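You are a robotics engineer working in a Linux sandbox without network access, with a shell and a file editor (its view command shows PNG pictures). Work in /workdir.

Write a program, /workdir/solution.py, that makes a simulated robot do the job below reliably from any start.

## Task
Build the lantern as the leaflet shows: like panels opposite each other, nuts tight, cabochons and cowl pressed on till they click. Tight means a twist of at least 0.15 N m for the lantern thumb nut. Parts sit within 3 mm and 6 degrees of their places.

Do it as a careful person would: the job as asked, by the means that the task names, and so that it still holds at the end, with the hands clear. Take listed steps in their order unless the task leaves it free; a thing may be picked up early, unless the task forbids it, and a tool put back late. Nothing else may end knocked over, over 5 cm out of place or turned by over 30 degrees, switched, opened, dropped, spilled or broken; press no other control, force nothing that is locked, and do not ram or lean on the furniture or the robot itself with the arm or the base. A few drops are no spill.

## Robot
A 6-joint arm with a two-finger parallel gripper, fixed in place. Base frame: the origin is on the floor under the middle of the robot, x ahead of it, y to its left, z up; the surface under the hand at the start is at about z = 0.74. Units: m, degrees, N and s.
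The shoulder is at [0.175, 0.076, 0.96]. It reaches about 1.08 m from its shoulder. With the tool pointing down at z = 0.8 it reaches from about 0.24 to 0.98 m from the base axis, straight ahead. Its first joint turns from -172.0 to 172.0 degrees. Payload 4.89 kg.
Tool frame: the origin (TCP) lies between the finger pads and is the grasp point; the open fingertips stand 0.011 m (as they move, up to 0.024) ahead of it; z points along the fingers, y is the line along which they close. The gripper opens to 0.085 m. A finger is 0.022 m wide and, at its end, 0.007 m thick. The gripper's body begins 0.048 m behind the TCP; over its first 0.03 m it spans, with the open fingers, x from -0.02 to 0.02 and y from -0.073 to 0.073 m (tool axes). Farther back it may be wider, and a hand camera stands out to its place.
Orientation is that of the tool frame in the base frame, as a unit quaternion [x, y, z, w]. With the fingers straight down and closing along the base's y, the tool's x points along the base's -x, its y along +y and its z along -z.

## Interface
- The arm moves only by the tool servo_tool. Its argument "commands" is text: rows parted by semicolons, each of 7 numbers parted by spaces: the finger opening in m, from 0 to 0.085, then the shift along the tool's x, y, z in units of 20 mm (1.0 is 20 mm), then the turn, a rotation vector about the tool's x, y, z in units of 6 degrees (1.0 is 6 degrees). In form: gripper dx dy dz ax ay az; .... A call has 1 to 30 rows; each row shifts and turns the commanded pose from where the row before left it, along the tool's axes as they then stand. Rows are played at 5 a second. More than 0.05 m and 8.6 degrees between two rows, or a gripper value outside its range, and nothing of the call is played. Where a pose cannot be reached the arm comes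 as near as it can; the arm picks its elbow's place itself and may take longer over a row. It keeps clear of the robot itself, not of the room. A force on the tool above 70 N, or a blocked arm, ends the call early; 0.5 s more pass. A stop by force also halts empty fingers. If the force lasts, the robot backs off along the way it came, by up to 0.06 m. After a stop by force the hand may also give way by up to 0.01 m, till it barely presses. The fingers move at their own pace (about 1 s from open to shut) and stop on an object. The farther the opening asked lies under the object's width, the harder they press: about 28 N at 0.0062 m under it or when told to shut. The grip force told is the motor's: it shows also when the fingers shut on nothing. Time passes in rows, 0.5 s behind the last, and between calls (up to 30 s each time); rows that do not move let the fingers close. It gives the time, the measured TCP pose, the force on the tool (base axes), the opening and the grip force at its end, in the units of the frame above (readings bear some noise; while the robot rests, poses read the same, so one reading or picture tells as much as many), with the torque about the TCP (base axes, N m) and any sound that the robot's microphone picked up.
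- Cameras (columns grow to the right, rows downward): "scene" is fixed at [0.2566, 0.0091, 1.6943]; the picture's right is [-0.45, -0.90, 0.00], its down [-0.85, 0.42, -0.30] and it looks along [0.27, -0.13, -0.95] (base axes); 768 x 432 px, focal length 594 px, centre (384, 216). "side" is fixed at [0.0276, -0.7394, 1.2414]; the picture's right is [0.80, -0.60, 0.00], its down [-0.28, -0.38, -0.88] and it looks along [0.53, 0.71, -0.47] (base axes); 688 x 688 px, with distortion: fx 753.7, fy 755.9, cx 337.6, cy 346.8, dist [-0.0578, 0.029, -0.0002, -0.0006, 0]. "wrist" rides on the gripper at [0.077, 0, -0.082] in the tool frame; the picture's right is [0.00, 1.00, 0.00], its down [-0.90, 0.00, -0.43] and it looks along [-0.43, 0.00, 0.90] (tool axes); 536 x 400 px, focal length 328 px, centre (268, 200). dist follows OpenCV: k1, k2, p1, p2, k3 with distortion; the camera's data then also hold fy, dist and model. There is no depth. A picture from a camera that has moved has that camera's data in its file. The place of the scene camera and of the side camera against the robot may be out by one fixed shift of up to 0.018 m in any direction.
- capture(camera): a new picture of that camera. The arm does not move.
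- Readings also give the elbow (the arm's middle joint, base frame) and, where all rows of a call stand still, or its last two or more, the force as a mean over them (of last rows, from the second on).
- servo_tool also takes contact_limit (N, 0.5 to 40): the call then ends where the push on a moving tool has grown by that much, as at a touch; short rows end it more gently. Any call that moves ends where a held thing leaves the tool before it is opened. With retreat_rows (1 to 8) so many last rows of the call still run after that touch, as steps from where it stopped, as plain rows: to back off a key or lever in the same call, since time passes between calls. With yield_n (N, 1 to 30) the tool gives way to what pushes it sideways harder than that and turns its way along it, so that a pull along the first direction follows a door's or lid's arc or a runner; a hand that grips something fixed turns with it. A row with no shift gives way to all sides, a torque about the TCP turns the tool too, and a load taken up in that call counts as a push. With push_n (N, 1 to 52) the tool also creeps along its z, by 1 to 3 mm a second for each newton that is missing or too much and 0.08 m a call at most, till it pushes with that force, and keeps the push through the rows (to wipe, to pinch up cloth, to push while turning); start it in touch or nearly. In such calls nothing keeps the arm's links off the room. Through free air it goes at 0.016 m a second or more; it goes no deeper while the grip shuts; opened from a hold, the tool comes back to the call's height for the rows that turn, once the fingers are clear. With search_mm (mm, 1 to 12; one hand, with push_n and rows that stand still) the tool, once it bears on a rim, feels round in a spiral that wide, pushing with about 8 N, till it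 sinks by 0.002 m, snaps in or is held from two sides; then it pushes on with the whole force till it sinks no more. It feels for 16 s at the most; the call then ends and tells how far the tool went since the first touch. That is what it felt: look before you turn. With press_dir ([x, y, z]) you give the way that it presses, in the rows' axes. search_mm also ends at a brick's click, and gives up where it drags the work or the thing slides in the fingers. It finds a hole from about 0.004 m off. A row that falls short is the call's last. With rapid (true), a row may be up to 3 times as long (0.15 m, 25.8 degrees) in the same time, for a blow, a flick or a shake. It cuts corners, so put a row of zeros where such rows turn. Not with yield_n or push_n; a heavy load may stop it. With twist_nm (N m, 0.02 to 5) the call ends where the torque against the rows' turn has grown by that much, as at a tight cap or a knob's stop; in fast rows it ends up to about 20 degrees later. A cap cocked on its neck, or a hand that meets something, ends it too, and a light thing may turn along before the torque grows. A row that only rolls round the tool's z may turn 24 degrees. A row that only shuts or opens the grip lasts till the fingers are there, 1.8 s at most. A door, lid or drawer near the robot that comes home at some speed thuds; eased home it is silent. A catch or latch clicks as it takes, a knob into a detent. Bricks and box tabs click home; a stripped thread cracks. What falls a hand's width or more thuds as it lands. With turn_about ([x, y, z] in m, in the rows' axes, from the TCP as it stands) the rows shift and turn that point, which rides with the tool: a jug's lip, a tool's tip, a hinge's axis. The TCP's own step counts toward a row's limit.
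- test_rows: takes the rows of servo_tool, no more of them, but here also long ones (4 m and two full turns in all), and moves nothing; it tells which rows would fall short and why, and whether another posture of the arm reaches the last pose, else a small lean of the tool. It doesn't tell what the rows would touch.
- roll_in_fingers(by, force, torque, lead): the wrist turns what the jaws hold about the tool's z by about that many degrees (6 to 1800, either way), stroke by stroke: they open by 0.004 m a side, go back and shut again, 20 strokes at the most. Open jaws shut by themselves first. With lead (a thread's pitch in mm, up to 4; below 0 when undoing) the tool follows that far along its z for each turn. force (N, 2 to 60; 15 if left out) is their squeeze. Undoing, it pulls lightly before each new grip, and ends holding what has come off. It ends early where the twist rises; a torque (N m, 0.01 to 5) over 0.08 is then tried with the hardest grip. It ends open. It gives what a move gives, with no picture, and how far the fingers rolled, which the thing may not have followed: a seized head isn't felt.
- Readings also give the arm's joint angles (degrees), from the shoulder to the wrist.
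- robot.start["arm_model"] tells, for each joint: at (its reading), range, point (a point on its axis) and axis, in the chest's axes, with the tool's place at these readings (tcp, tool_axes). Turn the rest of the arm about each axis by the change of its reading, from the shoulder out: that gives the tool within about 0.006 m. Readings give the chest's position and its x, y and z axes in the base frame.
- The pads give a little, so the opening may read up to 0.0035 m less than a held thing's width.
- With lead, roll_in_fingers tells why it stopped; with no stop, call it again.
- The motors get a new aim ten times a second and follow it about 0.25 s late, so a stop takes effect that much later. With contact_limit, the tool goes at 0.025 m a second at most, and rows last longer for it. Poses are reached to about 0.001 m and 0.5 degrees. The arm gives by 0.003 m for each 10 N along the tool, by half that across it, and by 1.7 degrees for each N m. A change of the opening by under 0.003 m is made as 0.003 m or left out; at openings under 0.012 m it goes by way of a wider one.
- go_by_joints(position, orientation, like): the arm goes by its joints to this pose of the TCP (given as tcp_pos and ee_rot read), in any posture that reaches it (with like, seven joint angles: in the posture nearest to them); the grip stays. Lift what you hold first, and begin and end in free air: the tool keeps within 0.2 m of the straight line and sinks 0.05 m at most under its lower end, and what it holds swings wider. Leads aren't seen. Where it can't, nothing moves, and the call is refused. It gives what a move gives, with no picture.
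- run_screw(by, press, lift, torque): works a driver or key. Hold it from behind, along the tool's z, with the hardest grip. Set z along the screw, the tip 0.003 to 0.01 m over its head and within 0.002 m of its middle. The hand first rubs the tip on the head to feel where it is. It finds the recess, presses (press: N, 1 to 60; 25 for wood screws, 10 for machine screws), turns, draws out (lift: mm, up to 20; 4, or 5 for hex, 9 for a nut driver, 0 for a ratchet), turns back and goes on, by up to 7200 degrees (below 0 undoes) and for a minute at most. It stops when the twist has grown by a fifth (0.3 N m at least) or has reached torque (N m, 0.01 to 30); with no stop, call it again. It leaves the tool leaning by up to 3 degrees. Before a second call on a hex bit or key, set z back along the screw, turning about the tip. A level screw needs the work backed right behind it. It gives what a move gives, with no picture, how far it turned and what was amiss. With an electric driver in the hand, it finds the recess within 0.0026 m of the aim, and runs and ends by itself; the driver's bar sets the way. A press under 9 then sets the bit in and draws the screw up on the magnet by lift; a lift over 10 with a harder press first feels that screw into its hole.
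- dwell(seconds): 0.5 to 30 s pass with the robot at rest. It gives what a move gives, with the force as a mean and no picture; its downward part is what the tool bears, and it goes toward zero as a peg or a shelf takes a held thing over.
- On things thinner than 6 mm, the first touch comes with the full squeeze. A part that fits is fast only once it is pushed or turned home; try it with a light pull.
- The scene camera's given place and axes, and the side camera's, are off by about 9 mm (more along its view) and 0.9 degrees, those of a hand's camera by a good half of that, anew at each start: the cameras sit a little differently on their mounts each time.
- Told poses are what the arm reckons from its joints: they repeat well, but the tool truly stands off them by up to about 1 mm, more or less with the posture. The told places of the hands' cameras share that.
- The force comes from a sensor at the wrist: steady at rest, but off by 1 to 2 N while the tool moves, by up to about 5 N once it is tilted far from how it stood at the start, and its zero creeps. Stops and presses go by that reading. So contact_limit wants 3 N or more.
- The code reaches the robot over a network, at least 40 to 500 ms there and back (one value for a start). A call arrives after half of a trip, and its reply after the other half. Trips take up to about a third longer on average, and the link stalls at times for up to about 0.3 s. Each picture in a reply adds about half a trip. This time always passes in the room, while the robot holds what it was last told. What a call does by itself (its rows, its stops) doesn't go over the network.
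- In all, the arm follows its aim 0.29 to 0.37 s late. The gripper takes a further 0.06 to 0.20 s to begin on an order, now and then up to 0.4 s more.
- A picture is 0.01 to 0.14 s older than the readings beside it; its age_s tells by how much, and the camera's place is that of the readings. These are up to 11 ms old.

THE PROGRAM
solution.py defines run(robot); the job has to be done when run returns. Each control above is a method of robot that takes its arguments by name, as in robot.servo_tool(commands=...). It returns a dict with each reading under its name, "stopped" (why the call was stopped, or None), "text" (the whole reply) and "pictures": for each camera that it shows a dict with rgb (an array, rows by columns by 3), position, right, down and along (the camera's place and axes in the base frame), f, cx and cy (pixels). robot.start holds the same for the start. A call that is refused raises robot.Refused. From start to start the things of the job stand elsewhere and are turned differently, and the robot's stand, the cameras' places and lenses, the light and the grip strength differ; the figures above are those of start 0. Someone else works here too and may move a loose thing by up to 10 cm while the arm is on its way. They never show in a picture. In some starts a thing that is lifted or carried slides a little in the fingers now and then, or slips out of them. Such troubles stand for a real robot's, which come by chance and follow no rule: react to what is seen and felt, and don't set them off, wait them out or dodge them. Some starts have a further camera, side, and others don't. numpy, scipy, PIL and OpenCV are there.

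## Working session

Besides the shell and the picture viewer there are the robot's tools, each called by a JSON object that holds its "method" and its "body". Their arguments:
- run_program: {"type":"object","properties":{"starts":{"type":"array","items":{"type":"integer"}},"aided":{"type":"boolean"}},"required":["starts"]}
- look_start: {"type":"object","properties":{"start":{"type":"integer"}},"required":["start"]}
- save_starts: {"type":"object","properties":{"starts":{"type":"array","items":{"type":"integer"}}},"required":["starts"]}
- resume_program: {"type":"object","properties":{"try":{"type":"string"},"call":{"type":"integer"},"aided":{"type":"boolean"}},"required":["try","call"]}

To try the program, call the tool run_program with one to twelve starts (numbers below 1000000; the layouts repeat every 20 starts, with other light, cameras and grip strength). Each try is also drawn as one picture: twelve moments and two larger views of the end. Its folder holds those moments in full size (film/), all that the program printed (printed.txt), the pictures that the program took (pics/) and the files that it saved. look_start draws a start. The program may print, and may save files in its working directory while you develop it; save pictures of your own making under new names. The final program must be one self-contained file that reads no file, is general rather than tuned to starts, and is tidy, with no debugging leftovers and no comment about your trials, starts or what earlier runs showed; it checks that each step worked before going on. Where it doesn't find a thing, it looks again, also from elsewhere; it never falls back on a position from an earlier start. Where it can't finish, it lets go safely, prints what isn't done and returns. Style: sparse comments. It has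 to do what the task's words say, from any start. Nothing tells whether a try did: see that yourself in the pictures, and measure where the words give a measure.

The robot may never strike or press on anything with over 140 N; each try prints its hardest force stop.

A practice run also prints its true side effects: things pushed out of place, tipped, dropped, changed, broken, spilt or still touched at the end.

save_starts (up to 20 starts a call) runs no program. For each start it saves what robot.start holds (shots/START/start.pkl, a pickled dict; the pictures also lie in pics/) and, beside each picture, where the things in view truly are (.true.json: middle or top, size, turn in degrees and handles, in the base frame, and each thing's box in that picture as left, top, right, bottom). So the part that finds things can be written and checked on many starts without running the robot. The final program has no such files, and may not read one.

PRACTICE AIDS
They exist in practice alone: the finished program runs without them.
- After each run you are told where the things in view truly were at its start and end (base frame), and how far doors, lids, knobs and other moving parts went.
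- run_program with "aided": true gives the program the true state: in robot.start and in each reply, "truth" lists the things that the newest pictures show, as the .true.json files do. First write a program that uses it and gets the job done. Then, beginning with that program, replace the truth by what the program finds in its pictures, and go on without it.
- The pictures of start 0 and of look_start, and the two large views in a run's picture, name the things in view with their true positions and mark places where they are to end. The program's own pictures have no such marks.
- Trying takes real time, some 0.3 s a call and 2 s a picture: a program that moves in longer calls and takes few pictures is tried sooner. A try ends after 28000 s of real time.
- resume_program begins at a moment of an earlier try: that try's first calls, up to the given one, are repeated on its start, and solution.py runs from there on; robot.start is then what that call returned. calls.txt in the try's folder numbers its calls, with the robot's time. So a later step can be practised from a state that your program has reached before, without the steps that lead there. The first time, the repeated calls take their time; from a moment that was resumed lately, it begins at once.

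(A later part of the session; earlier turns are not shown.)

```bash
cd /workdir/w; ls; wc -l src/*.py; cat build.sh; cat src/e_job.py
```

```text
T.pkl
a.png
ann.py
b.png
build.sh
cache
chk.py
col.py
dev.py
dev2.py
dev3.py
dev4.py
dump.py
e1.py
e10.py
e11.py
e12.py
e13.py
e2.py
e3.py
e4.py
e5.py
e6.py
e7.py
e8.py
e9.py
g1.py
geo.py
lg.sh
m0.png
m1.png
m2.png
m3.png
mkres.py
mkx.py
mm.py
mont.py
mount0.pkl
mounts.pkl
o0.txt
o1.txt
p2.py
par0.pkl
px.py
px0.pkl
px1.pkl
src
src_011
src_015
src_018
src_019
src_033
src_036
src_040
stock0.pkl
stock1.pkl
sub.py
t1.py
t10.py
t11.py
t12.py
t13.py
t14.py
t15.py
t16.py
t17.py
t18.py
t19.py
t2.py
t20.py
t21.py
t22.py
t23.py
t24.py
t25.py
t26.py
t27.py
t28.py
t29.py
t3.py
t30.py
t31.py
t32.py
t33.py
t34.py
t35.py
t36.py
t37.py
t38.py
t39.py
t4.py
t40.py
t41.py
t5.py
t6.py
t7.py
t8.py
t9.py
x_a.py
x_b.py
x_drop.py
x_move.py
x_res.py
x_side.py
xlib.py
  221 src/a_shapes.py
  272 src/b_vision.py
  405 src/c_find.py
  220 src/d_arm.py
  894 src/e_job.py
    6 src/z_dev.py
 2018 total
#!/bin/bash
cd /workdir/w; cat src/*.py $1 > ../solution.py; cd ..; python -c "import solution" && wc -l solution.py; rm -rf __pycache__
# ---------------------------------------------------------------- the job

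# width: between the pads; tips: the fingertips' height over the foot; waist: the height of the middle of the band
# that the pads hold; seat: the foot's height over the base plate; lead: how far over its seat it begins to go in;
# loose: how far over its seat it rests before it is fastened.
Fit = namedtuple('Fit', 'name width tips waist seat lead loose')
FITS = {'cup': Fit('candle cup', 44, 11.5, 15, 12, 10, 0),
        'light': Fit('tea light', 38, 9.5, 8, 24, 8, 0),
        'post': Fit('post', 16, 56, 66, -4, 103, 0),
        'panel': Fit('panel', 1.2, 57, 68, 0, 84, 0),
        'roof': Fit('roof', 42, 6, 14, 84, 15, 0),
        'nut': Fit('thumb nut', 24, 2, 9, 86, 13, 6),
        'cabochon': Fit('cabochon', 16, 5.5, 7, 86.5, 4, 1.4),
        'cowl': Fit('cowl', 48, 3, 9.5, 101.2, 6.5, 1.4)}
# rise: how far the closing fingers raise a fallen panel; raised: its pose then.
Scoop = namedtuple('Scoop', 'pos rot opening rise raised')
SYMMETRY = {'post': 90, 'panel': 180, 'roof': 90}
TILTS = (-55, 66)
SNUG, TIGHT, ENOUGH = 0.22, 0.3, 0.18  # N m: to run a nut down, to pull it up, and the least to accept of a weak grip
SLIDE = 26  # the most that a part can slide in the fingers and still be held
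GRIPS = np.array([(aside, 0, depth) for depth in (10, 7, 5, 3.5, 2, 0.5) for aside in (0, -3.5, 3.5, -6.5, 6.5)])


def seat(kind, xy=(0, 0), yaw=0, metal=None):
    place = Thing(kind, [*xy, FITS[kind].seat], turn('z', yaw))
    place.metal = metal
    return place


def leaflet_steps():
    steps = [seat('cup'), seat('light')] + [seat('post', c * ROD_PITCH) for c in CORNERS]
    steps += [seat('panel', SIDES[i] * ROD_PITCH, 90 * (i + 1), ('brass', 'copper')[i % 2]) for i in (0, 2, 1, 3)]
    steps += [seat('roof')] + [seat('nut', CORNERS[i] * ROD_PITCH) for i in (0, 2, 1, 3)]
    return steps + [seat('cabochon', s * RING_PITCH) for s in SIDES] + [seat('cowl')]


class Builder:
    def __init__(self, robot):
        self.arm = Arm(robot)
        self.bench = Bench()
        self.steps = leaflet_steps()
        self.held = self.held_width = self.taken_at = None
        self.last_seen, self.astray = np.zeros(3), False
        self.setbacks, self.snags = 0, []

    # ---- getting about

    def obstacles(self, than=None):
        return self.bench.others(than) + self.bench.scenery

    def target(self, place):
        return place.carried_by(self.bench.base.pos, self.bench.base.rot)

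    def in_hand(self):
        return self.held.carried_by(self.arm.pos, self.arm.rot)

    def cruising_height(self, rot):
        """The TCP height at which the hand and what it holds pass over everything."""
        lowest = Thing('hand', np.zeros(3), rot, swept_hand(16, 85)).bottom
        if self.held:
            hanging = self.held.carried_by(np.zeros(3), rot)
            lowest = min(lowest, hanging.bottom - np.clip(hanging.top - lowest - 10, 0, 20))
        return max([t.top for t in self.bench.others()] + [self.bench.table]) + 14 - lowest

    def rise(self):
        arm = self.arm
        z = self.cruising_height(arm.aim_rot)
        if arm.aim[2] < z - 1:
            arm.move([*arm.aim[:2], z], step=25)

    def travel(self, pos, rot):
        """Goes over the things to pos, or to above it if it lies too low."""
        arm = self.arm
        self.rise()
        z = max(self.cruising_height(rot), self.cruising_height(DOWN))
        if arm.aim[2] < z - 4:
            arm.move([*arm.aim[:2], z])
        halfway = (arm.aim + pos)[:2] / 2
        if norm(halfway) < BODY + 30 and norm((arm.aim - pos)[:2]) > 200:
            arm.move([*halfway * (BODY + 90) / norm(halfway), max(z, pos[2])])
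        arm.swing(np.array([*pos[:2], max(z, pos[2])]), rot)

    def face(self, pos, rot):
        """Makes the turn to rot over the things, unless it is slight."""
        if abs(tool_yaw(rot) - tool_yaw(self.arm.aim_rot)) > 5:
            self.travel(pos, rot)

    def view_of(self, point, distance, yaw, tilt=0, aside=0):
        rot, scenery = tool(yaw, tilt), self.bench.scenery
        pos = point - rot @ (CAMERA_AT + distance * CAMERA_ALONG + [0, aside, 0])
        pos[2] = max(pos[2], self.cruising_height(rot))
        for _ in range(20):
            room = clearance(Thing('hand', pos, rot, swept_hand(85, 85)), scenery)
            if room > 25 and norm(pos[:2]) > BODY - 30 and wrist_fits(pos, rot, scenery):
                break
            pos += 15 * towards_easy_reach(pos)
        self.travel(pos, rot)
        return self.arm.look()

    def views_around(self, point, distance):
        self.arm.opening = 85
        yaws = (65, 0, -75) if tool_yaw(self.arm.aim_rot) > 0 else (-75, 0, 65)
        return [self.view_of(point, distance, yaw) for yaw in yaws]

    # ---- looking

    def sweep(self, shift):
        arm, views = self.arm, []
        arm.opening = 85
        height = self.bench.table + 340
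        arm.move([*arm.aim[:2], height])
        stations = [(y + (0, 45, 90, -60)[shift], (i + shift) % 2) for i, y in enumerate(range(-540, 200, 120))]
        for y, far in stations[::1 if arm.aim[1] < -200 else -1]:
            arm.swing(np.array([420 + 170 * far, y, height]), tool(0, 18 * far))
            views.append(arm.look())
        arm.gains[:] = white_balance(views)
        return views

    def find_base(self):
        for shift in range(3):
            views = self.sweep(shift)
            base = self.bench.find_base(views)
            if base:
                return base, views
        raise Impasse('the lantern base was not found')

    def survey(self):
        bench = self.bench
        bench.base, views = self.find_base()
        bench.scenery = find_leaflet(views, bench.table)
        views += [self.view_of(bench.base.pos + 30 * UP, *station) for station in (
            (270, 0, 20, 60), (230, 70, 0, -30), (230, 0, -14), (230, -80, 0, 30), (320, -110, 12))]
        bench.base = calibrate(bench.base, views)
        log('mount', self.arm.mount, bench.base.pos, heading(bench.base.rot))
        bench.table = bench.base.pos[2] - PLATE
        bench.scenery = find_leaflet(views, bench.table)
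        bench.map_table(views)
        for kind in ('roof', 'post', 'panel', 'cowl', 'cup', 'light', 'nut', 'cabochon'):
            bench.take_stock(kind, views, self.missing(kind))
        posts = [t.pos for t in bench.loose if t.kind == 'post']
        if posts and bench.trays and self.missing('post') + self.missing('panel'):
            rack = min(bench.trays, key=lambda t: norm(t.pos - posts[0]))
            views = self.views_around(rack.pos + 30 * UP, 300)
            for kind in ('post', 'panel'):
                bench.take_stock(kind, views, self.missing(kind))

    def missing(self, kind):
        return sum(s.kind == kind for s in self.steps) - sum(t.kind == kind for t in self.bench.loose)

    def look_for(self, kind, views):
        known = len(self.bench.loose)
        self.bench.take_stock(kind, views, self.missing(kind))
        for part in self.bench.loose[known:]:
            part.doubtful = kind == 'panel'

    def part_for(self, place):
        """The loose part to take next. Looks round where one went missing and, if none is known, all over the table."""
        bench, kind = self.bench, place.kind

        def rank(part):
            away = norm((part.middle - bench.base.pos)[:2])
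            return away > 75, not (part.upright and self.grasps(part)), part.upright, part.metal != place.metal, away

        if self.astray and self.missing(kind):
            self.look_for(kind, self.views_around(np.array([*self.last_seen[:2], bench.table + TRAY]), 280))
        self.astray = False
        for shift in range(5):
            parts = [t for t in bench.loose if any((t.kind, t.metal) == (kind, s.metal) for s in self.steps if s.kind == kind)]
            if parts:
                return min(parts, key=rank)
            if shift < 4:
                views = self.sweep(shift)
                bench.map_table(views)
                self.look_for(kind, views)
        raise Impasse(f'no {FITS[kind].name} was found')

    def track_lantern(self, views, others=()):
        """Brings the lantern's pose up to date. Returns whether it is about where it was thought to be."""
        bench = self.bench
        whole = bench.whole()
        others = [*others, *bench.loose, *bench.trays]
        if sum(len(view.edges_of(whole, others)[0]) for view in views) < 150:
            return True
        seen = refine(whole, views, others, [1, 1, 0, 0, 0, 1], (4, 2.5, 1.5, 1.2))
        edges = scan(seen, views, others, np.zeros((1, 3)))[0][0]
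        log('  lantern', seen.pos, heading(seen.rot), (seen.pos - whole.pos)[:2], round(wrap(heading(seen.rot) - heading(whole.rot)), 2), round(edges, 2))
        if edges > 0.36:
            bench.base = bench.base.at(seen.pos, seen.rot)
        return edges > 0.36

    def find_lantern(self):
        """Finds the lantern again after it has been moved."""
        bench = self.bench
        whole, shifts = bench.whole(), grid(120, 2.5)
        views = [self.view_of(whole.pos + 40 * UP, 380, yaw) for yaw in (-40, 0, 40)]
        others = [self.held.carried_by(view.hand.pos, view.hand.rot) for view in views if self.held]
        guesses = [whole.at(whole.pos, turn('z', a) @ whole.rot) for a in range(-45, 45, 3)]
        best = max(((edges.max(), guess.at(guess.pos + shifts[edges.argmax()])) for guess in guesses
                    for edges in scan(guess, views, bench.loose + others, shifts)[:1]), key=lambda b: b[0])[1]
        bench.base = bench.base.at(best.pos, best.rot)
        if not self.track_lantern(views, others):
            bench.base = bench.base.at(whole.pos, whole.rot)
            raise Setback('the lantern was not found')

    def part_at(self, place, views):
        """The part that the views show at the place or a little over it, if any."""
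        part, rises = self.target(place), np.arange(-1, min(FITS[place.kind].lead, SLIDE) + 2, 0.5)
        merits = merit(*scan(part, views, self.bench.others(), rises[:, None] * UP)[:2]) - 0.002 * rises
        log('  in place', rises[merits.argmax()], round(merits.max(), 2), round(merits[2], 2))
        return part.at(part.pos + rises[merits.argmax()] * UP) if merits.max() > 0.3 else None

    def inspect(self, place):
        """Looks at the place from one side, and from all round if that leaves a doubt."""
        arm, target = self.arm, self.target(place)
        arm.opening = max(arm.opening, 60)
        rot = tool(tool_yaw(arm.aim_rot))
        self.travel([*target.pos[:2], target.top + 75] + rot @ [10, 45, 0], rot)
        views = [arm.look()]
        part = self.part_at(place, views) if self.track_lantern(views, [target]) else None
        if part and self.is_seated(part, place):
            return part
        views = self.views_around(target.middle, 220)
        if not self.track_lantern(views):
            self.find_lantern()
        return self.part_at(place, views)

    def is_seated(self, part, place):
        return part.pos[2] - self.target(place).pos[2] < (4 if part.kind == 'panel' else 2.5)

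    def confirm(self, part, views):
        """Brings a loose part's pose up to date."""
        bench = self.bench
        others = bench.others(part)
        guesses = [part.at(part.pos, turn('z', a) @ part.rot) for a in (range(-24, 25, 6) if part.kind == 'post' else [0])]
        seen = bench.settle(best_of(guesses, views, others, grid(4, 0.8))[0], views, others)
        good = min(score(seen, [view], others) for view in views)
        log('  confirm', part.kind, seen.pos, seen.pos - part.pos, round(seen.tilt, 1), round(wrap(heading(seen.rot), 90), 1), round(good, 2))
        if good < LIKELY:
            self.lose(part, 'is not where it was')
        if part in bench.loose:
            seen = bench.way_up(seen, views, others)
        part.pos, part.rot = seen.pos, seen.rot
        if not part.upright:
            raise Setback(f'the {FITS[part.kind].name} does not stand upright')

    def miss(self, part):
        """Notes that the part has to be looked for again, around where it was."""
        if part in self.bench.loose:
            self.bench.loose.remove(part)
        self.last_seen, self.astray = part.pos, True

    def lose(self, part, why):
        self.miss(part)
        raise Setback(f'the {FITS[part.kind].name} {why}')

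    # ---- taking

    def grasps(self, part, views=()):
        """Ways to take an upright part from above, as the hand's pose and opening, best first."""
        fit = FITS[part.kind]
        if part.kind in TALL:
            yaws, waist = wrap(heading(part.rot) + np.arange(0, 360, SYMMETRY[part.kind])), 5
        elif part.kind == 'roof':
            # The collar has twelve flats.
            yaws, waist = wrap(heading(part.rot) + np.arange(15, 360, 30)), fit.waist
        else:
            yaws, waist = range(-165, 166, 15), fit.waist
        tips = max([part.pos[2] + fit.tips] + [t.top + 1.6 for t in self.bench.trays if t.distance(part.pos[None])[0] < 2])
        pos = np.array([*part.world(waist * UP)[:2], tips + tip_reach(fit.width)])
        obstacles = [t for t in self.obstacles(part) if t.top > tips - 1]
        found = []
        for yaw, spare in product(yaws, (12,) if part.kind == 'panel' else (12, 6)):
            rot = tool(yaw)
            lean = abs(part.rot[:, 2] @ rot) * (part.top - part.pos[2])
            opening = round(fit.width + spare + 2 * lean[1])
            room = clearance(Thing('hand', pos, rot, swept_hand(fit.width, opening)), obstacles)
            if room > 1 and can_lift(pos, rot, self.bench.scenery):
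                cost = abs(yaw - wrap(heading(self.bench.base.rot), 90)) / 30 - min(room, 7) - spare / 5 + lean[0]
                pads = [(x, side * (opening / 2 + y), tip_reach(fit.width))
                        for x in (-10, -5, 0, 5, 10) for y in (0, 4, 8) for side in (1, -1)]
                cost += 25 * clutter(pos + np.array(pads) @ rot.T, views, [part]) * (part.kind not in (*TALL, 'roof'))
< truncated lines 397-693 >
...     for pose, scoop in scoops.items()}
        along = panel.rot if abs(panel.rot[2, 0]) < abs(panel.rot[2, 2]) else panel.rot @ turn('y', 90)
        yaw = heading(along) + 90 * (along is panel.rot)
        path, costs = slide_path(np.array([*panel.middle[:2], yaw]), goals, blocked, footing)
        points = panel.world(PRESS_POINTS)
        merits = footing[cell_of(points[:, :2])].clip(0, 15) - 0.15 * points[:, 2] - 0.05 * norm(points - panel.middle)
        flat = abs(panel.rot[2, 1]) > 0.995 and abs(panel.middle[2] - level) < 5 and costs[0] < 50
        log('  plan', support.kind, level, flat, len(goals), path[0], path[-1], costs.round()[:12])
        if flat and costs.max() > 200:
            raise Impasse('the panel lies hemmed in')
        return points[np.argsort(-merits)], path if flat else path[:np.argmax(costs < 5) + 4]

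    def drag_poses(self, panel, press, path, level, opening):
        """The hand's poses that keep its fingertips on a point of the panel, as far along the path as there is room."""
        obstacles = [t for t in self.obstacles(panel) if t.top > level + 2]
        spins, hand = path[:, 2] - path[0, 2], swept_hand(opening, opening)

        def poses(yaw, tilt):
            for (x, y, _), spin in zip(path, spins):
                rot = tool(yaw + spin, tilt)
                xy = ([x, y, 0] + turn('z', spin) @ (press - panel.middle) - tip_reach(opening) * rot[:, 2])[:2]
                yield np.array([*xy, level - Thing('hand', np.zeros(3), rot, hand).bottom]), rot

        def is_clear(pose):
            return (norm(pose[0][:2] - 100 * pose[1][:2, 2]) > BODY - 10 and wrist_fits(*pose, self.bench.scenery)
                    and clearance(Thing('hand', *pose, hand), obstacles) > 3)

        yaws = sorted(range(-150, 151, 15), key=lambda yaw: abs(yaw + spins[-1] / 2))
        for tilt, yaw in product((0, 25, -20), yaws):
            yield list(takewhile(is_clear, poses(yaw, tilt)))

    def slide(self, panel):
        """Drags a fallen panel with the fingertips."""
        arm, support = self.arm, self.support_of(panel)
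        points, path = self.plan_slide(panel, support)
        level, best, opening = support.pos[2], [], None
        # Spread fingers turn the panel better, but need more of it and more room.
        spreads = [(point, 44) for point in points[:1] if norm(point - panel.middle) < 1]
        for press, spread in spreads + [(point, 16) for point in points[:12]]:
            for poses in self.drag_poses(panel, press, path, level, spread):
                if len(poses) > max(len(best), 1) and arm.can_lower(*poses[0], *poses[4::4][:20]):
                    best, opening = poses, spread
                if len(best) == len(path):
                    break
            if len(best) >= min(len(path), 8):
                break
        log('  slide', len(best), len(path), opening, best and (best[0][0], tool_angles(best[0][1])))
        if not best:
            raise Setback('there is no room to slide the panel')
        pos, rot = best[0]
        arm.opening = opening
        self.travel(pos, rot)
        arm.creep(pos + (panel.top - level + 8) * UP, rot)
        arm.follow([(pos - 3 * UP, 1.5)], contact_limit=4)
        arm.push(6, [np.r_[(b - a) @ axes, turn_between(axes, new_axes)] for (a, axes), (b, new_axes) in zip(best, best[1:])])
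        moved = flat_panel(*path[len(best) - 1], level)
        panel.pos, panel.rot = moved.pos, moved.rot
        arm.move(arm.aim + 20 * UP, step=10)

    def lay_down(self):
        """Lets the held panel lean over, if there is room on a tray and near an edge that it can be slid to."""
        obstacles = self.obstacles() + [self.bench.top()]
        for tray in sorted(self.bench.trays, key=lambda t: -t.pos[2]):
            for pose, side in product(overhangs(tray), (0, 180)):
                flat = flat_panel(*pose, tray.pos[2])
                inward = flat.at(flat.pos - 20 * flat.rot[:, 2])
                rot = flat.rot @ turn('x', -70) @ turn('z', side) @ self.held.rot.T
                pos = inward.pos - rot @ self.held.pos
                if (clearance(inward, [t for t in obstacles if t.top > flat.top]) > 12 and abs(tool_yaw(rot)) < 120
                        and clearance(Thing('hand', pos, rot, swept_hand(2, 14)), obstacles) > 8
                        and next(self.face_grasps(flat, obstacles), None) and self.arm.can_lower(pos, rot)):
                    return self.set_down(pos, rot)
        pos, rot = self.free_spot(0)
        self.set_down(pos, rot @ turn('x', 20))

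    def lay_flat(self, panel, obstacles):
        """Takes a steep panel wherever it has a free edge and lays it down."""
        for angle, aside in product((0, 90), (0, 13, -13, 26, -26)):
            shifted = panel.spun('y', angle)
            shifted.pos += aside * shifted.rot[:, 0]
            scoop = next(self.face_grasps(shifted, obstacles), None)
            if scoop and not scoop.rise:
                self.scoop(panel, *scoop)
                self.lift()
                return self.lay_down()
        raise Setback('there is no room to take the panel')

    def retrieve(self, panel):
        """Takes a fallen panel by its faces or, if it offers no end, moves it so that it will."""
        obstacles = self.obstacles(panel) + [self.bench.top()]
        scoop = next(self.face_grasps(panel, obstacles), None)
        if scoop:
            self.scoop(panel, *scoop)
        elif abs(panel.rot[2, 1]) > 0.75:
            self.slide(panel)
        else:
            self.lay_flat(panel, obstacles)

    def fetch(self):
        """Takes a part for the next step. The panels may go in in any order, so the one taken decides the place."""
        place = self.steps[0]
        for _ in range(10):
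            part = self.part_for(place)
            if part.doubtful or not (part.upright and self.grasps(part)):
                part = self.close_look(part)
            if part.upright and self.grasps(part):
                self.pick(part)
            elif part.kind == 'panel':
                self.retrieve(part)
            else:
                self.stand_up(part)
            if self.held:
                place = next((s for s in self.steps if (s.kind, s.metal) == (part.kind, part.metal)), place)
                self.steps.sort(key=lambda step: step is not place)
                return self.lift()
        raise Setback(f'the {FITS[place.kind].name} would not stand upright')

    # ---- putting in

    def pose_for(self, place):
        """The hand's pose that puts the held part at its place."""
        target, width = self.target(place), FITS[place.kind].width
        if place.kind in SYMMETRY:
            yaws = tool_yaw(target.rot @ self.held.rot.T) + np.arange(0, 360, SYMMETRY[place.kind])
        else:
            yaws = heading(target.rot) + np.arange(0, 360, 45)
        found = []
        for yaw in wrap(yaws):
            rot = tool(yaw)
            pos = target.pos - rot @ self.held.pos
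            hand = Thing('hand', pos, rot, swept_hand(width, width + 9))
            room = clearance(hand, [t for t in self.obstacles() if t.top > hand.bottom - 1])
            cost = abs(yaw - tool_yaw(self.arm.aim_rot)) / 45 + abs(yaw) / 90 - min(room, 10)
            found.append((cost + 50 * (not wrist_fits(pos, rot, self.bench.scenery)), pos, rot))
        return min(found, key=lambda f: f[0])[1:]

    def height_over(self, place):
        return self.in_hand().pos[2] - self.target(place).pos[2]

    def bring(self, place):
        """Brings the held part to just over its place."""
        arm, fit = self.arm, FITS[place.kind]
        for _ in range(3):
            pos, rot = self.pose_for(place)
            self.travel(pos + (fit.lead + 23) * UP, rot)
            view = arm.look()
            self.check_hold(view)
            if self.track_lantern([view], [self.in_hand()]):
                break
            # The roof would hide the lantern from the camera.
            if place.kind == 'roof':
                self.set_down(*self.taken_at)
            self.find_lantern()
            if not self.held:
                raise Setback('the lantern is not where it was')
        pos, rot = self.pose_for(place)
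        self.face(pos, rot)
        arm.creep(pos + (fit.lead + (24 if place.kind == 'panel' else 6)) * UP, rot)
        log('  over', arm.pos - pos, tool_angles(rot))

    def lower(self, place):
        """Lowers the held part till it touches, slowly where it goes in and where it comes to rest."""
        arm, fit = self.arm, FITS[place.kind]
        last = height = self.height_over(place)
        legs, end, xy = [], fit.loose - 3, arm.aim[:2]
        for z, step in ((fit.lead + 3, 3), (fit.lead - 5, 1.5), (fit.loose + 7, 5), (end, 1.5)):
            if max(z, end) < last - 0.5:
                last = max(z, end)
                legs.append((np.array([*xy, arm.pos[2] - height + last]), step))
        stopped = arm.follow(legs, contact_limit=6) if legs else None
        log('  lowered', round(self.height_over(place), 1), arm.pos[:2] - xy, arm.force, (stopped or '')[:50])

    def has_arrived(self, place):
        fit = FITS[place.kind]
        if not self.holding():
            self.lose(self.in_hand(), 'left the fingers')
        if self.height_over(place) > fit.loose + 1.8:
            self.check_hold(self.arm.look())
        return self.height_over(place) < fit.loose + 1.8

    def insert(self, place, again):
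        """Lowers the held part into its place. It is pushed home only if it has been let go there in vain before."""
        fit = FITS[place.kind]
        for pushes in range(4):
            self.lower(place)
            if self.has_arrived(place):
                return
            height = self.height_over(place)
            engaged = height < fit.lead - 4
            # A part that has slid in the fingers arrives early, so it is judged once the hand is off it.
            if engaged and height < SLIDE and not fit.loose and pushes >= again:
                return
            if pushes < 3:
                self.arm.push(8, **{} if engaged else dict(search_mm=3))
        raise Setback(f'the {fit.name} did not go in')

    def tighten(self, place):
        arm, fit = self.arm, FITS['nut']
        height = self.target(place).pos[2] + fit.tips + tip_reach(fit.width) + 1.5
        for _ in range(6):
            if arm.screw(SNUG):
                arm.move([*arm.aim[:2], height], tool(0))
                if arm.pull_up(TIGHT) > ENOUGH:
                    return
        raise Setback('the thumb nut did not come tight')

    def press(self, place):
        """Presses the part in the grip and, if it doesn't click so, with the shut fingertips on its top."""
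        arm, part = self.arm, self.in_hand()
        arm.push(17)
        if arm.clicked:
            return
        self.let_go()
        touch = np.array([*part.pos[:2], part.top + tip_reach(0)])
        arm.move(touch + 7 * UP)
        arm.set_opening(0)
        arm.follow([(touch - 4 * UP, 1.5)], contact_limit=5)
        for force in (15, 21, 30):
            arm.push(force)
            if arm.clicked:
                return
        raise Setback(f'the {FITS[place.kind].name} did not click')

    # ---- the whole

    def recover(self):
        """Backs the hand out. A part that turns out to be stuck is let go, not pulled."""
        arm = self.arm
        if self.held and not self.holding():
            self.miss(self.in_hand())
            self.held = None
        arm.move(arm.aim + 3 * UP)
        if arm.follow([(arm.aim + 15 * UP, 3)], contact_limit=8) and self.held:
            self.let_go()
        try:
            self.rise()
        except Setback:
            # The arm is in its own way or at the end of its reach, so it makes for an easier posture first.
            level = twist(turn_between(arm.aim_rot, tool(tool_yaw(arm.aim_rot))) / 3)
            arm.creep(arm.aim + 10 * UP + 15 * towards_easy_reach(arm.aim), arm.aim_rot @ level)
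            self.rise()

    def put_aside(self):
        """A part that fails to go in again and again may sit badly in the fingers, so it is to be taken afresh."""
        if self.held.kind == 'panel':
            self.lay_down()
        else:
            self.set_down(*self.free_spot(0))

    def fit(self):
        """Does the next step. After a setback it goes on from whatever it then finds at the place."""
        self.setbacks, self.arm.clicked = 0, False
        tried = fastened = upset = False
        same_grip = 0
        for _ in range(12):
            place = self.steps[0]
            try:
                if upset:
                    self.recover()
                    upset = False
                same_grip = same_grip + 1 if self.held else 0
                if same_grip > 1:
                    self.put_aside()
                    tried = False
                part = self.inspect(place) if tried and not self.held else None
                if part and self.is_seated(part, place) and (fastened or not FITS[place.kind].loose):
                    return
                if part:
                    self.pick(part)
                else:
                    if tried and not self.held:
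                        self.miss(self.target(place))
                        tried = False
                    if not self.held:
                        self.fetch()
                        place = self.steps[0]
                    self.bring(place)
                tried, fastened = True, False
                self.insert(place, again=part is not None)
                if place.kind == 'nut':
                    self.tighten(place)
                elif FITS[place.kind].loose:
                    self.press(place)
                fastened = True
                self.let_go()
            except Setback as setback:
                print('Setback:', setback)
                log('SETBACK', setback, self.arm.reading['t'], self.arm.pos, self.arm.width)
                self.setbacks += 1
                upset = True
        raise Impasse(f'the {FITS[place.kind].name} could not be fitted')

    def build(self):
        self.survey()
        while self.steps:
            log('==', self.steps[0].kind, self.arm.reading['t'])
            self.fit()
            self.bench.fitted.append(self.steps.pop(0))

    def withdraw(self):
        """Puts a held part back where it was taken and clears the hand."""
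        self.recover()
        if self.held:
            self.set_down(*self.taken_at)
        self.rise()


def run(robot):
    builder = Builder(robot)
    for stage in (builder.build, builder.withdraw):
        try:
            stage()
        except Exception as trouble:
            print('Stopped:', trouble)
            log(__import__('traceback').format_exc())
    left = [FITS[step.kind].name for step in builder.steps]
    print('Not fitted: ' + ', '.join(left) if left else 'The lantern is built.')
```

```bash
cd /workdir/w; sed -n 235,420p src/e_job.py
```

```text
        seen = bench.settle(best_of(guesses, views, others, grid(4, 0.8))[0], views, others)
        good = min(score(seen, [view], others) for view in views)
        log('  confirm', part.kind, seen.pos, seen.pos - part.pos, round(seen.tilt, 1), round(wrap(heading(seen.rot), 90), 1), round(good, 2))
        if good < LIKELY:
            self.lose(part, 'is not where it was')
        if part in bench.loose:
            seen = bench.way_up(seen, views, others)
        part.pos, part.rot = seen.pos, seen.rot
        if not part.upright:
            raise Setback(f'the {FITS[part.kind].name} does not stand upright')

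    def miss(self, part):
        """Notes that the part has to be looked for again, around where it was."""
        if part in self.bench.loose:
            self.bench.loose.remove(part)
        self.last_seen, self.astray = part.pos, True

    def lose(self, part, why):
        self.miss(part)
        raise Setback(f'the {FITS[part.kind].name} {why}')

    # ---- taking

    def grasps(self, part, views=()):
        """Ways to take an upright part from above, as the hand's pose and opening, best first."""
        fit = FITS[part.kind]
        if part.kind in TALL:
            yaws, waist = wrap(heading(part.rot) + np.arange(0, 360, SYMMETRY[part.kind])), 5
        elif part.kind == 'roof':
            # The collar has twelve flats.
            yaws, waist = wrap(heading(part.rot) + np.arange(15, 360, 30)), fit.waist
        else:
            yaws, waist = range(-165, 166, 15), fit.waist
        tips = max([part.pos[2] + fit.tips] + [t.top + 1.6 for t in self.bench.trays if t.distance(part.pos[None])[0] < 2])
        pos = np.array([*part.world(waist * UP)[:2], tips + tip_reach(fit.width)])
        obstacles = [t for t in self.obstacles(part) if t.top > tips - 1]
        found = []
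        for yaw, spare in product(yaws, (12,) if part.kind == 'panel' else (12, 6)):
            rot = tool(yaw)
            lean = abs(part.rot[:, 2] @ rot) * (part.top - part.pos[2])
            opening = round(fit.width + spare + 2 * lean[1])
            room = clearance(Thing('hand', pos, rot, swept_hand(fit.width, opening)), obstacles)
            if room > 1 and can_lift(pos, rot, self.bench.scenery):
                cost = abs(yaw - wrap(heading(self.bench.base.rot), 90)) / 30 - min(room, 7) - spare / 5 + lean[0]
                pads = [(x, side * (opening / 2 + y), tip_reach(fit.width))
                        for x in (-10, -5, 0, 5, 10) for y in (0, 4, 8) for side in (1, -1)]
                cost += 25 * clutter(pos + np.array(pads) @ rot.T, views, [part]) * (part.kind not in (*TALL, 'roof'))
                cost += 12 * sum(norm(pos - at) < 10 and abs(rot[:, 1] @ axes[:, 1]) > 0.8 for at, axes in self.snags)
                found.append((cost, pos, rot, opening))
        return [g[1:] for g in sorted(found, key=lambda g: g[0])]

    def close_on(self, part, pos, width, tolerance):
        """Lowers the open hand from just over a part to pos and grips."""
        arm, opening = self.arm, self.arm.opening
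        if arm.follow([(pos + 5 * UP, 5), (pos, 2.5)], contact_limit=6):
            self.snags.append((pos, arm.aim_rot))
            self.lose(part, 'was in the way of the fingers')
        log('  at grasp', arm.pos - pos, tool_angles(arm.rot), opening)
        arm.set_opening(width - 16)
        if not max(0.5, width - 3 * tolerance) < arm.width < width + tolerance:
            log('  width', arm.width)
            arm.set_opening(opening)
            self.lose(part, 'did not come between the fingers')
        self.held, self.held_width = part.seen_from(arm.pos, arm.rot), arm.width
        self.taken_at = pos, arm.aim_rot
        if part in self.bench.loose:
            self.bench.loose.remove(part)

    def pick(self, part):
        arm, fit, views = self.arm, FITS[part.kind], []

        def plan():
            grasps = self.grasps(part, views[:1])
            if not grasps:
                raise Setback(f'there is no room to take the {fit.name}')
            arm.opening = grasps[0][2]
            return grasps[0][:2]

        pos, rot = plan()
        above = part.top + 10 + tip_reach(fit.width)
        # A panel seen edge on tells little, so it is looked at from either side.
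        for station in [(20, 55, 0), (20, -55, 0)] if part.kind == 'panel' else [(0, 0, -70)]:
            self.travel(pos + rot @ station, rot)
            views.append(arm.look())
        self.confirm(part, views)
        pos, rot = plan()
        if part.kind == 'panel':
            self.travel(pos, rot)
        else:
            self.face(pos, rot)
            arm.creep([*pos[:2], above], rot)
            self.confirm(part, views + [arm.look()])
            pos, rot = plan()
            self.face(pos, rot)
        arm.creep([*pos[:2], above - 4], rot)
        self.close_on(part, pos, fit.width, 1.3)
        self.square_up()

    def square_up(self):
        """The closing pads centre a part and set its faces along them."""
        part = self.held
        x = part.world(FITS[part.kind].waist * UP)[0]
        self.held = part.at([x, 0, part.pos[2]], DOWN @ turn('z', heading(DOWN @ part.rot) * (part.kind == 'roof')))
        log('  held', self.held.pos, self.arm.width, self.arm.reading['grasp_force'])

    def lift(self):
        self.arm.move(self.arm.aim + 14 * UP, step=5, contact_limit=12)
        self.rise()

    def holding(self):
        return self.held is not None and max(0.5, self.held_width - 6, self.arm.opening) < self.arm.width < self.held_width + 4

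    def check_hold(self, view):
        """Finds out whether the held part is still there, and how far it has slid."""
        if not self.holding():
            self.lose(self.in_hand(), 'left the fingers')
        if self.held.kind == 'panel':
            return
        part, others, slides = self.in_hand(), self.bench.others(), np.arange(-3, SLIDE, 0.5)
        if part.kind == 'roof':
            guesses = [part.at(part.pos, turn('z', a) @ part.rot) for a in range(-16, 17, 2)]
            part = best_of(guesses, [view], others, -slides[:, None] * UP)[0]
            part = refine(part, [view], others, [0.5, 0.5, 2, 0, 0, 2], (4, 2.5, 1.5, 1.2))
            log('  hold roof', part.pos - self.in_hand().pos, heading(part.rot @ self.in_hand().rot.T), score(part, [view], others))
        else:
            edges = scan(part, [view], others, -slides[:, None] * UP)[0]
            slide = slides[edges.argmax()]
            log('  hold', round(edges[6], 2), slide, round(edges.max(), 2))
            if abs(slide) > 1.6 and edges.max() > edges[slides == 0][0] + 0.05:
                part = refine(part.at(part.pos - slide * UP), [view], others, [0.1, 0.1, 2, 0, 0, 0])
                log('  SLID', part.pos - self.in_hand().pos)
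        self.held = part.seen_from(self.arm.pos, self.arm.rot)

    def let_go(self):
        arm = self.arm
        if arm.opening < arm.width + 1:
            arm.set_opening(arm.width + 9)
        self.held = None
        arm.move(arm.aim + 30 * UP, step=10)

    def set_down(self, pos, rot):
        arm = self.arm
        self.travel(pos, rot)
        arm.follow([(pos + 8 * UP, 5), (pos - 3 * UP, 1.5)], contact_limit=4)
        self.miss(self.in_hand())
        log('  set down', self.last_seen, tool_angles(rot), arm.pos - pos, arm.width)
        self.let_go()
        self.travel(arm.aim, tool(tool_yaw(rot)))

    # ---- parts that lie badly

    def turns(self, part):
        """Ways to hold and turn a part, as the hand's yaw and its tilt before and after, best first."""
        axis, options = part.rot[:, 2], []
        rests = [t for t in (0, *LOOKS[part.kind][2]) if t == 0 or t < part.tilt - 15]
        first, step = (heading(part.rot), 90) if part.kind in TALL else (np.degrees(np.arctan2(axis[1], axis[0])), 15)
        for yaw in wrap(first + np.arange(0, 360, step)):
            across = tool(yaw)[:, 1]
            askew = np.degrees(np.arcsin(min(1, abs(across @ axis))))
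            lean = np.degrees(np.arctan2(np.cross(UP, axis) @ across, axis[2]))
            tilts = {*range(-54, 64, 9), TILTS[1], np.clip(round(lean), *TILTS)}
            ends = {*tilts, *np.clip([round(tilt - lean) for tilt in tilts], *TILTS)}
            for tilt, end in product(tilts, ends):
                costs = [200 + min(askew, 90 - askew) / 3] if end == tilt else []
                for rest in rests if askew < 7 else []:
                    short = abs(abs(wrap(lean + end - tilt)) - rest)
                    # The cup can't stand on its peg, so it has to come upright in an upright hand.
                    if part.kind == 'cup' and rest == 0 and (end or short > 4):
                        continue
                    if short < (4 if part.kind == 'post' else 18):
                        costs.append(rest + short)
                if costs:
                    options.append((min(costs) + abs(tilt) / 8 + abs(end) / 8 + abs(yaw) / 30, yaw, tilt, end))
        return [option[1:] for option in sorted(options)]

    def turning_grasps(self, part):
        """Ways to take a part that is tipped or hemmed in, with the tilt at which to set it down, best first."""
        waist, obstacles = part.world(FITS[part.kind].waist * UP), self.obstacles(part) + [self.bench.top()]
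        for yaw, tilt, end in self.turns(part):
            rot, after = tool(yaw, tilt), tool(0, end)
            span = (part.world(part.shape.corners) - waist) @ rot[:, 1]
            width = round(np.ptp(span))
            if width > 76 or not can_lift(waist, rot, obstacles):
                continue
            middle = waist + rot @ [0, (span.max() + span.min()) / 2, -tip_reach(width)]
            hand = Thing('hand', middle, rot, swept_hand(width, width + 8))
```

```bash
cd /workdir/w; sed -n 420,570p src/e_job.py
```

```text
            hand = Thing('hand', middle, rot, swept_hand(width, width + 8))
            turned = part.seen_from(middle, rot).carried_by(middle, after)
            # The fingers have to stay off the table, both in taking the part and in setting it down.
            gaps = np.minimum(hand.bottom - part.bottom + GRIPS @ rot[2],
                              hand.at(middle, after).bottom - turned.bottom + GRIPS @ after[2])
            for shift in GRIPS[gaps > 1] if (gaps > 1).any() and clearance(hand, obstacles) > -6 else []:
                pos = middle + rot @ shift
                if clearance(hand.at(pos), obstacles) > 1:
                    log('  turning', round(part.tilt), yaw, tilt, end, shift, width)
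                    yield pos, rot, width, end
                    break

    def free_spot(self, tilt):
        """The hand's pose that sets the held part down on a bare piece of the table."""
        bench, margin = self.bench, self.held.shape.reach + 38
        # A part that stays tipped is best taken again when it lies crosswise.
        yaws = sorted(range(-120, 121, 30), key=lambda yaw: abs(yaw) / 200 + abs(tool(yaw, tilt) @ self.held.rot)[0, 2])
        cells = FIELD[::8, ::8][bench.elbow_room[::8, ::8] > margin]
        for xy in cells[np.argsort(norm(cells - self.arm.aim[:2]) + abs(norm(cells) - 520))]:
            if any(t.distance(np.array([[*xy, t.bottom + 4]]))[0] < margin for t in self.obstacles()):
                continue
            for yaw in yaws:
                rot = tool(yaw, tilt)
                part = self.held.carried_by(np.zeros(3), rot)
                pos = np.array([*(xy - part.middle[:2]), bench.table - part.bottom])
                behind = pos[:2] - np.outer([70, 140, 210], rot[:2, 2])
                if (bench.elbow_room[cell_of(behind)].min() > 25
                        and wrist_fits(pos, rot, self.obstacles() + [self.bench.top()])
                        and clearance(Thing('hand', pos, rot, swept_hand(16, 85)), self.obstacles()) > 12
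                        and self.arm.can_lower(pos, rot)):
                    return pos, rot
        raise Setback('there is no free spot on the table')

    def close_look(self, part):
        """The part as it shows from near by and from three sides."""
        bench = self.bench
        views = self.views_around(part.middle, 200)
        bench.loose.remove(part)
        seen, good = bench.identify(part.kind, part.middle[:2], views, bench.others(), 14 if part.kind == 'panel' else 6)
        # A panel may not have followed the fingers all the way.
        for xy in bench.toppled('panel', views) if part.kind == 'panel' and good < 0.6 else []:
            if norm(xy - part.middle[:2]) < 70:
                other, better = bench.identify('panel', xy, views, bench.others(), 18)
                if better > good and bench.is_new(other):
                    seen, good = other, better
        log('  close look', seen and seen.middle, seen and seen.tilt, seen and seen.rot[2], good)
        if good < LIKELY:
            self.lose(part, 'is not where it was')
        seen = foot_towards(seen, self.last_seen)
        seen.metal = metal_of(seen, views, bench.others()) if part.kind == 'panel' else None
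        bench.loose.append(seen)
        return seen

    def stand_up(self, part):
        """Moves a part to a free spot, turned as near to upright as one grip allows. An upright cup is kept in hand."""
        arm = self.arm
        # After a setback another grasp is tried.
        grasps = (grasp for grasp in islice(self.turning_grasps(part), 60) if arm.can_lower(*grasp[:2]))
        grasps = list(islice(grasps, self.setbacks + 1))
        if not grasps:
            raise Setback(f'there is no room to take the {FITS[part.kind].name}')
        pos, rot, width, end = grasps[-1]
        arm.opening = width + 8
        self.travel(pos, rot)
        arm.creep(pos + (part.top - part.bottom + 8) * UP, rot)
        self.close_on(part, pos, width, 4)
        if part.kind == 'cup' and self.held.carried_by(pos, DOWN).tilt < 8:
            self.square_up()
        else:
            self.lift()
            self.set_down(*self.free_spot(end))

    # ---- fallen panels

    def face_grasps(self, panel, obstacles):
        """Ways to take a panel by its faces at an end. The lower finger raises it as it closes."""
        ends = [p.spun('z', 180 * (p.rot[2, 1] < 0)) for p in (panel, panel.spun('x', 180))]
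        for rise, depth, end in product((0, 9, 18, 27), (22, 17, 13, 10, 7), ends):
            raised = end.at(end.pos, end.rot @ turn('x', -rise))
            _, below, length = raised.local(end.world(LENGTH * UP))
            opening = max(14, round(2 * abs(below) + 9))
            pos = raised.world((length - depth + tip_reach(opening)) * UP)
            if raised.tilt > 66 or any(norm(pos - at) < 20 for at, _ in self.snags):
                continue
            for rot in sorted((raised.rot @ turn('z', a) @ DOWN for a in (0, 180)), key=lambda r: abs(tool_yaw(r))):
                hands = [Thing('hand', pos, rot, swept_hand(w, w)) for w in (opening, *range(2, opening, 14))]
                if rise:
                    hands.append(Thing('hand', raised.pos + (FITS['panel'].tips + tip_reach(0)) * UP, tool(tool_yaw(rot)),
                                       swept_hand(2, 14)))
                if (all(wrist_fits(hand.pos, hand.rot, obstacles) and clearance(hand, obstacles) > 0.5 for hand in hands)
                        and self.arm.can_lower(pos - 40 * rot[:, 2], rot, (pos, rot), (hands[-1].pos, hands[-1].rot))):
                    yield Scoop(pos, rot, opening, rise, raised)

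    def scoop(self, panel, pos, rot, opening, rise, raised):
        arm, back = self.arm, pos - 32 * rot[:, 2]
        arm.opening = opening
        log('  scoop', pos, rise, tool_yaw(rot), opening, raised.tilt)
        self.travel(back, rot)
        arm.creep(back, rot)
        blocked = arm.follow([(pos, 3)], contact_limit=5)
        if not blocked:
            arm.set_opening(0)
        log('  scooped', blocked, arm.width, arm.force, arm.pos - pos)
        if not 0.5 < arm.width < 6.5:
            self.snags.append((pos, rot))
            arm.set_opening(opening)
            arm.move(back, step=8)
            self.lose(panel, 'did not come between the fingers')
        self.bench.loose.remove(panel)
        self.held, self.held_width, self.taken_at = raised.seen_from(pos, rot), arm.width, (pos, rot)
        self.square_up()
        if rise:
            self.regrip(Thing('panel', raised.pos, turn('z', tool_yaw(rot))))

    def regrip(self, panel):
        """A raised panel has shifted in the fingers, so it is stood on its foot and taken again."""
        arm, fit, rot = self.arm, FITS['panel'], panel.rot @ DOWN
        pos = panel.pos + (fit.tips + tip_reach(fit.width)) * UP
        arm.move(arm.aim + 32 * UP, step=6)
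        arm.move(pos + (LENGTH - fit.tips + 8) * UP, rot)
        arm.follow([(pos, 1.5)], contact_limit=3)
        log('  stood', arm.pos - pos, arm.force, arm.width)
        if not self.holding():
            self.lose(panel, 'left the fingers')
        arm.set_opening(13)
        self.held = None
        self.close_on(panel, pos, fit.width, 1.3)
        self.square_up()

    def support_of(self, panel):
        """The tray that the panel lies on, the rack if it reaches on to that, or else the table."""
        bench = self.bench
        for tray in sorted(bench.trays, key=lambda t: -t.pos[2]):
            points = panel.world(panel.shape.skin) if tray.pos[2] > bench.table + TRAY + 1 else panel.middle[None]
            if panel.top > tray.pos[2] - 2 and depth_in(footprint([tray], 0))[cell_of(points[:, :2])].max() > 5:
                return tray
        if not bench.front:
            stations = ((300, 90), (0, 90), (-350, -90))
            bench.map_front([self.view_of(np.array([BODY + 60, y, bench.table]), 420, yaw) for y, yaw in stations])
        log('  front', bench.front)
        return bench.top()

    def plan_slide(self, panel, support):
        """The points at which to press on the panel, best first, and its poses till it lies flat or, if it does, to an edge."""
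        bench, level = self.bench, support.pos[2]
        obstacles = self.obstacles(panel) + [bench.top()]
        ground, blocked = footprint([support], 0), footprint(obstacles, level + 2)
        if support.kind == 'table':
            blocked |= depth_in((bench.elbow_room == 0) & (depth_in(ground) > 8)) > 4
        footing = depth_in(ground & ~blocked & (norm(FIELD) > BODY - 15))
        scoops = {pose: scoop for pose in overhangs(support) if norm(pose[:2] - panel.middle[:2]) > 20
```

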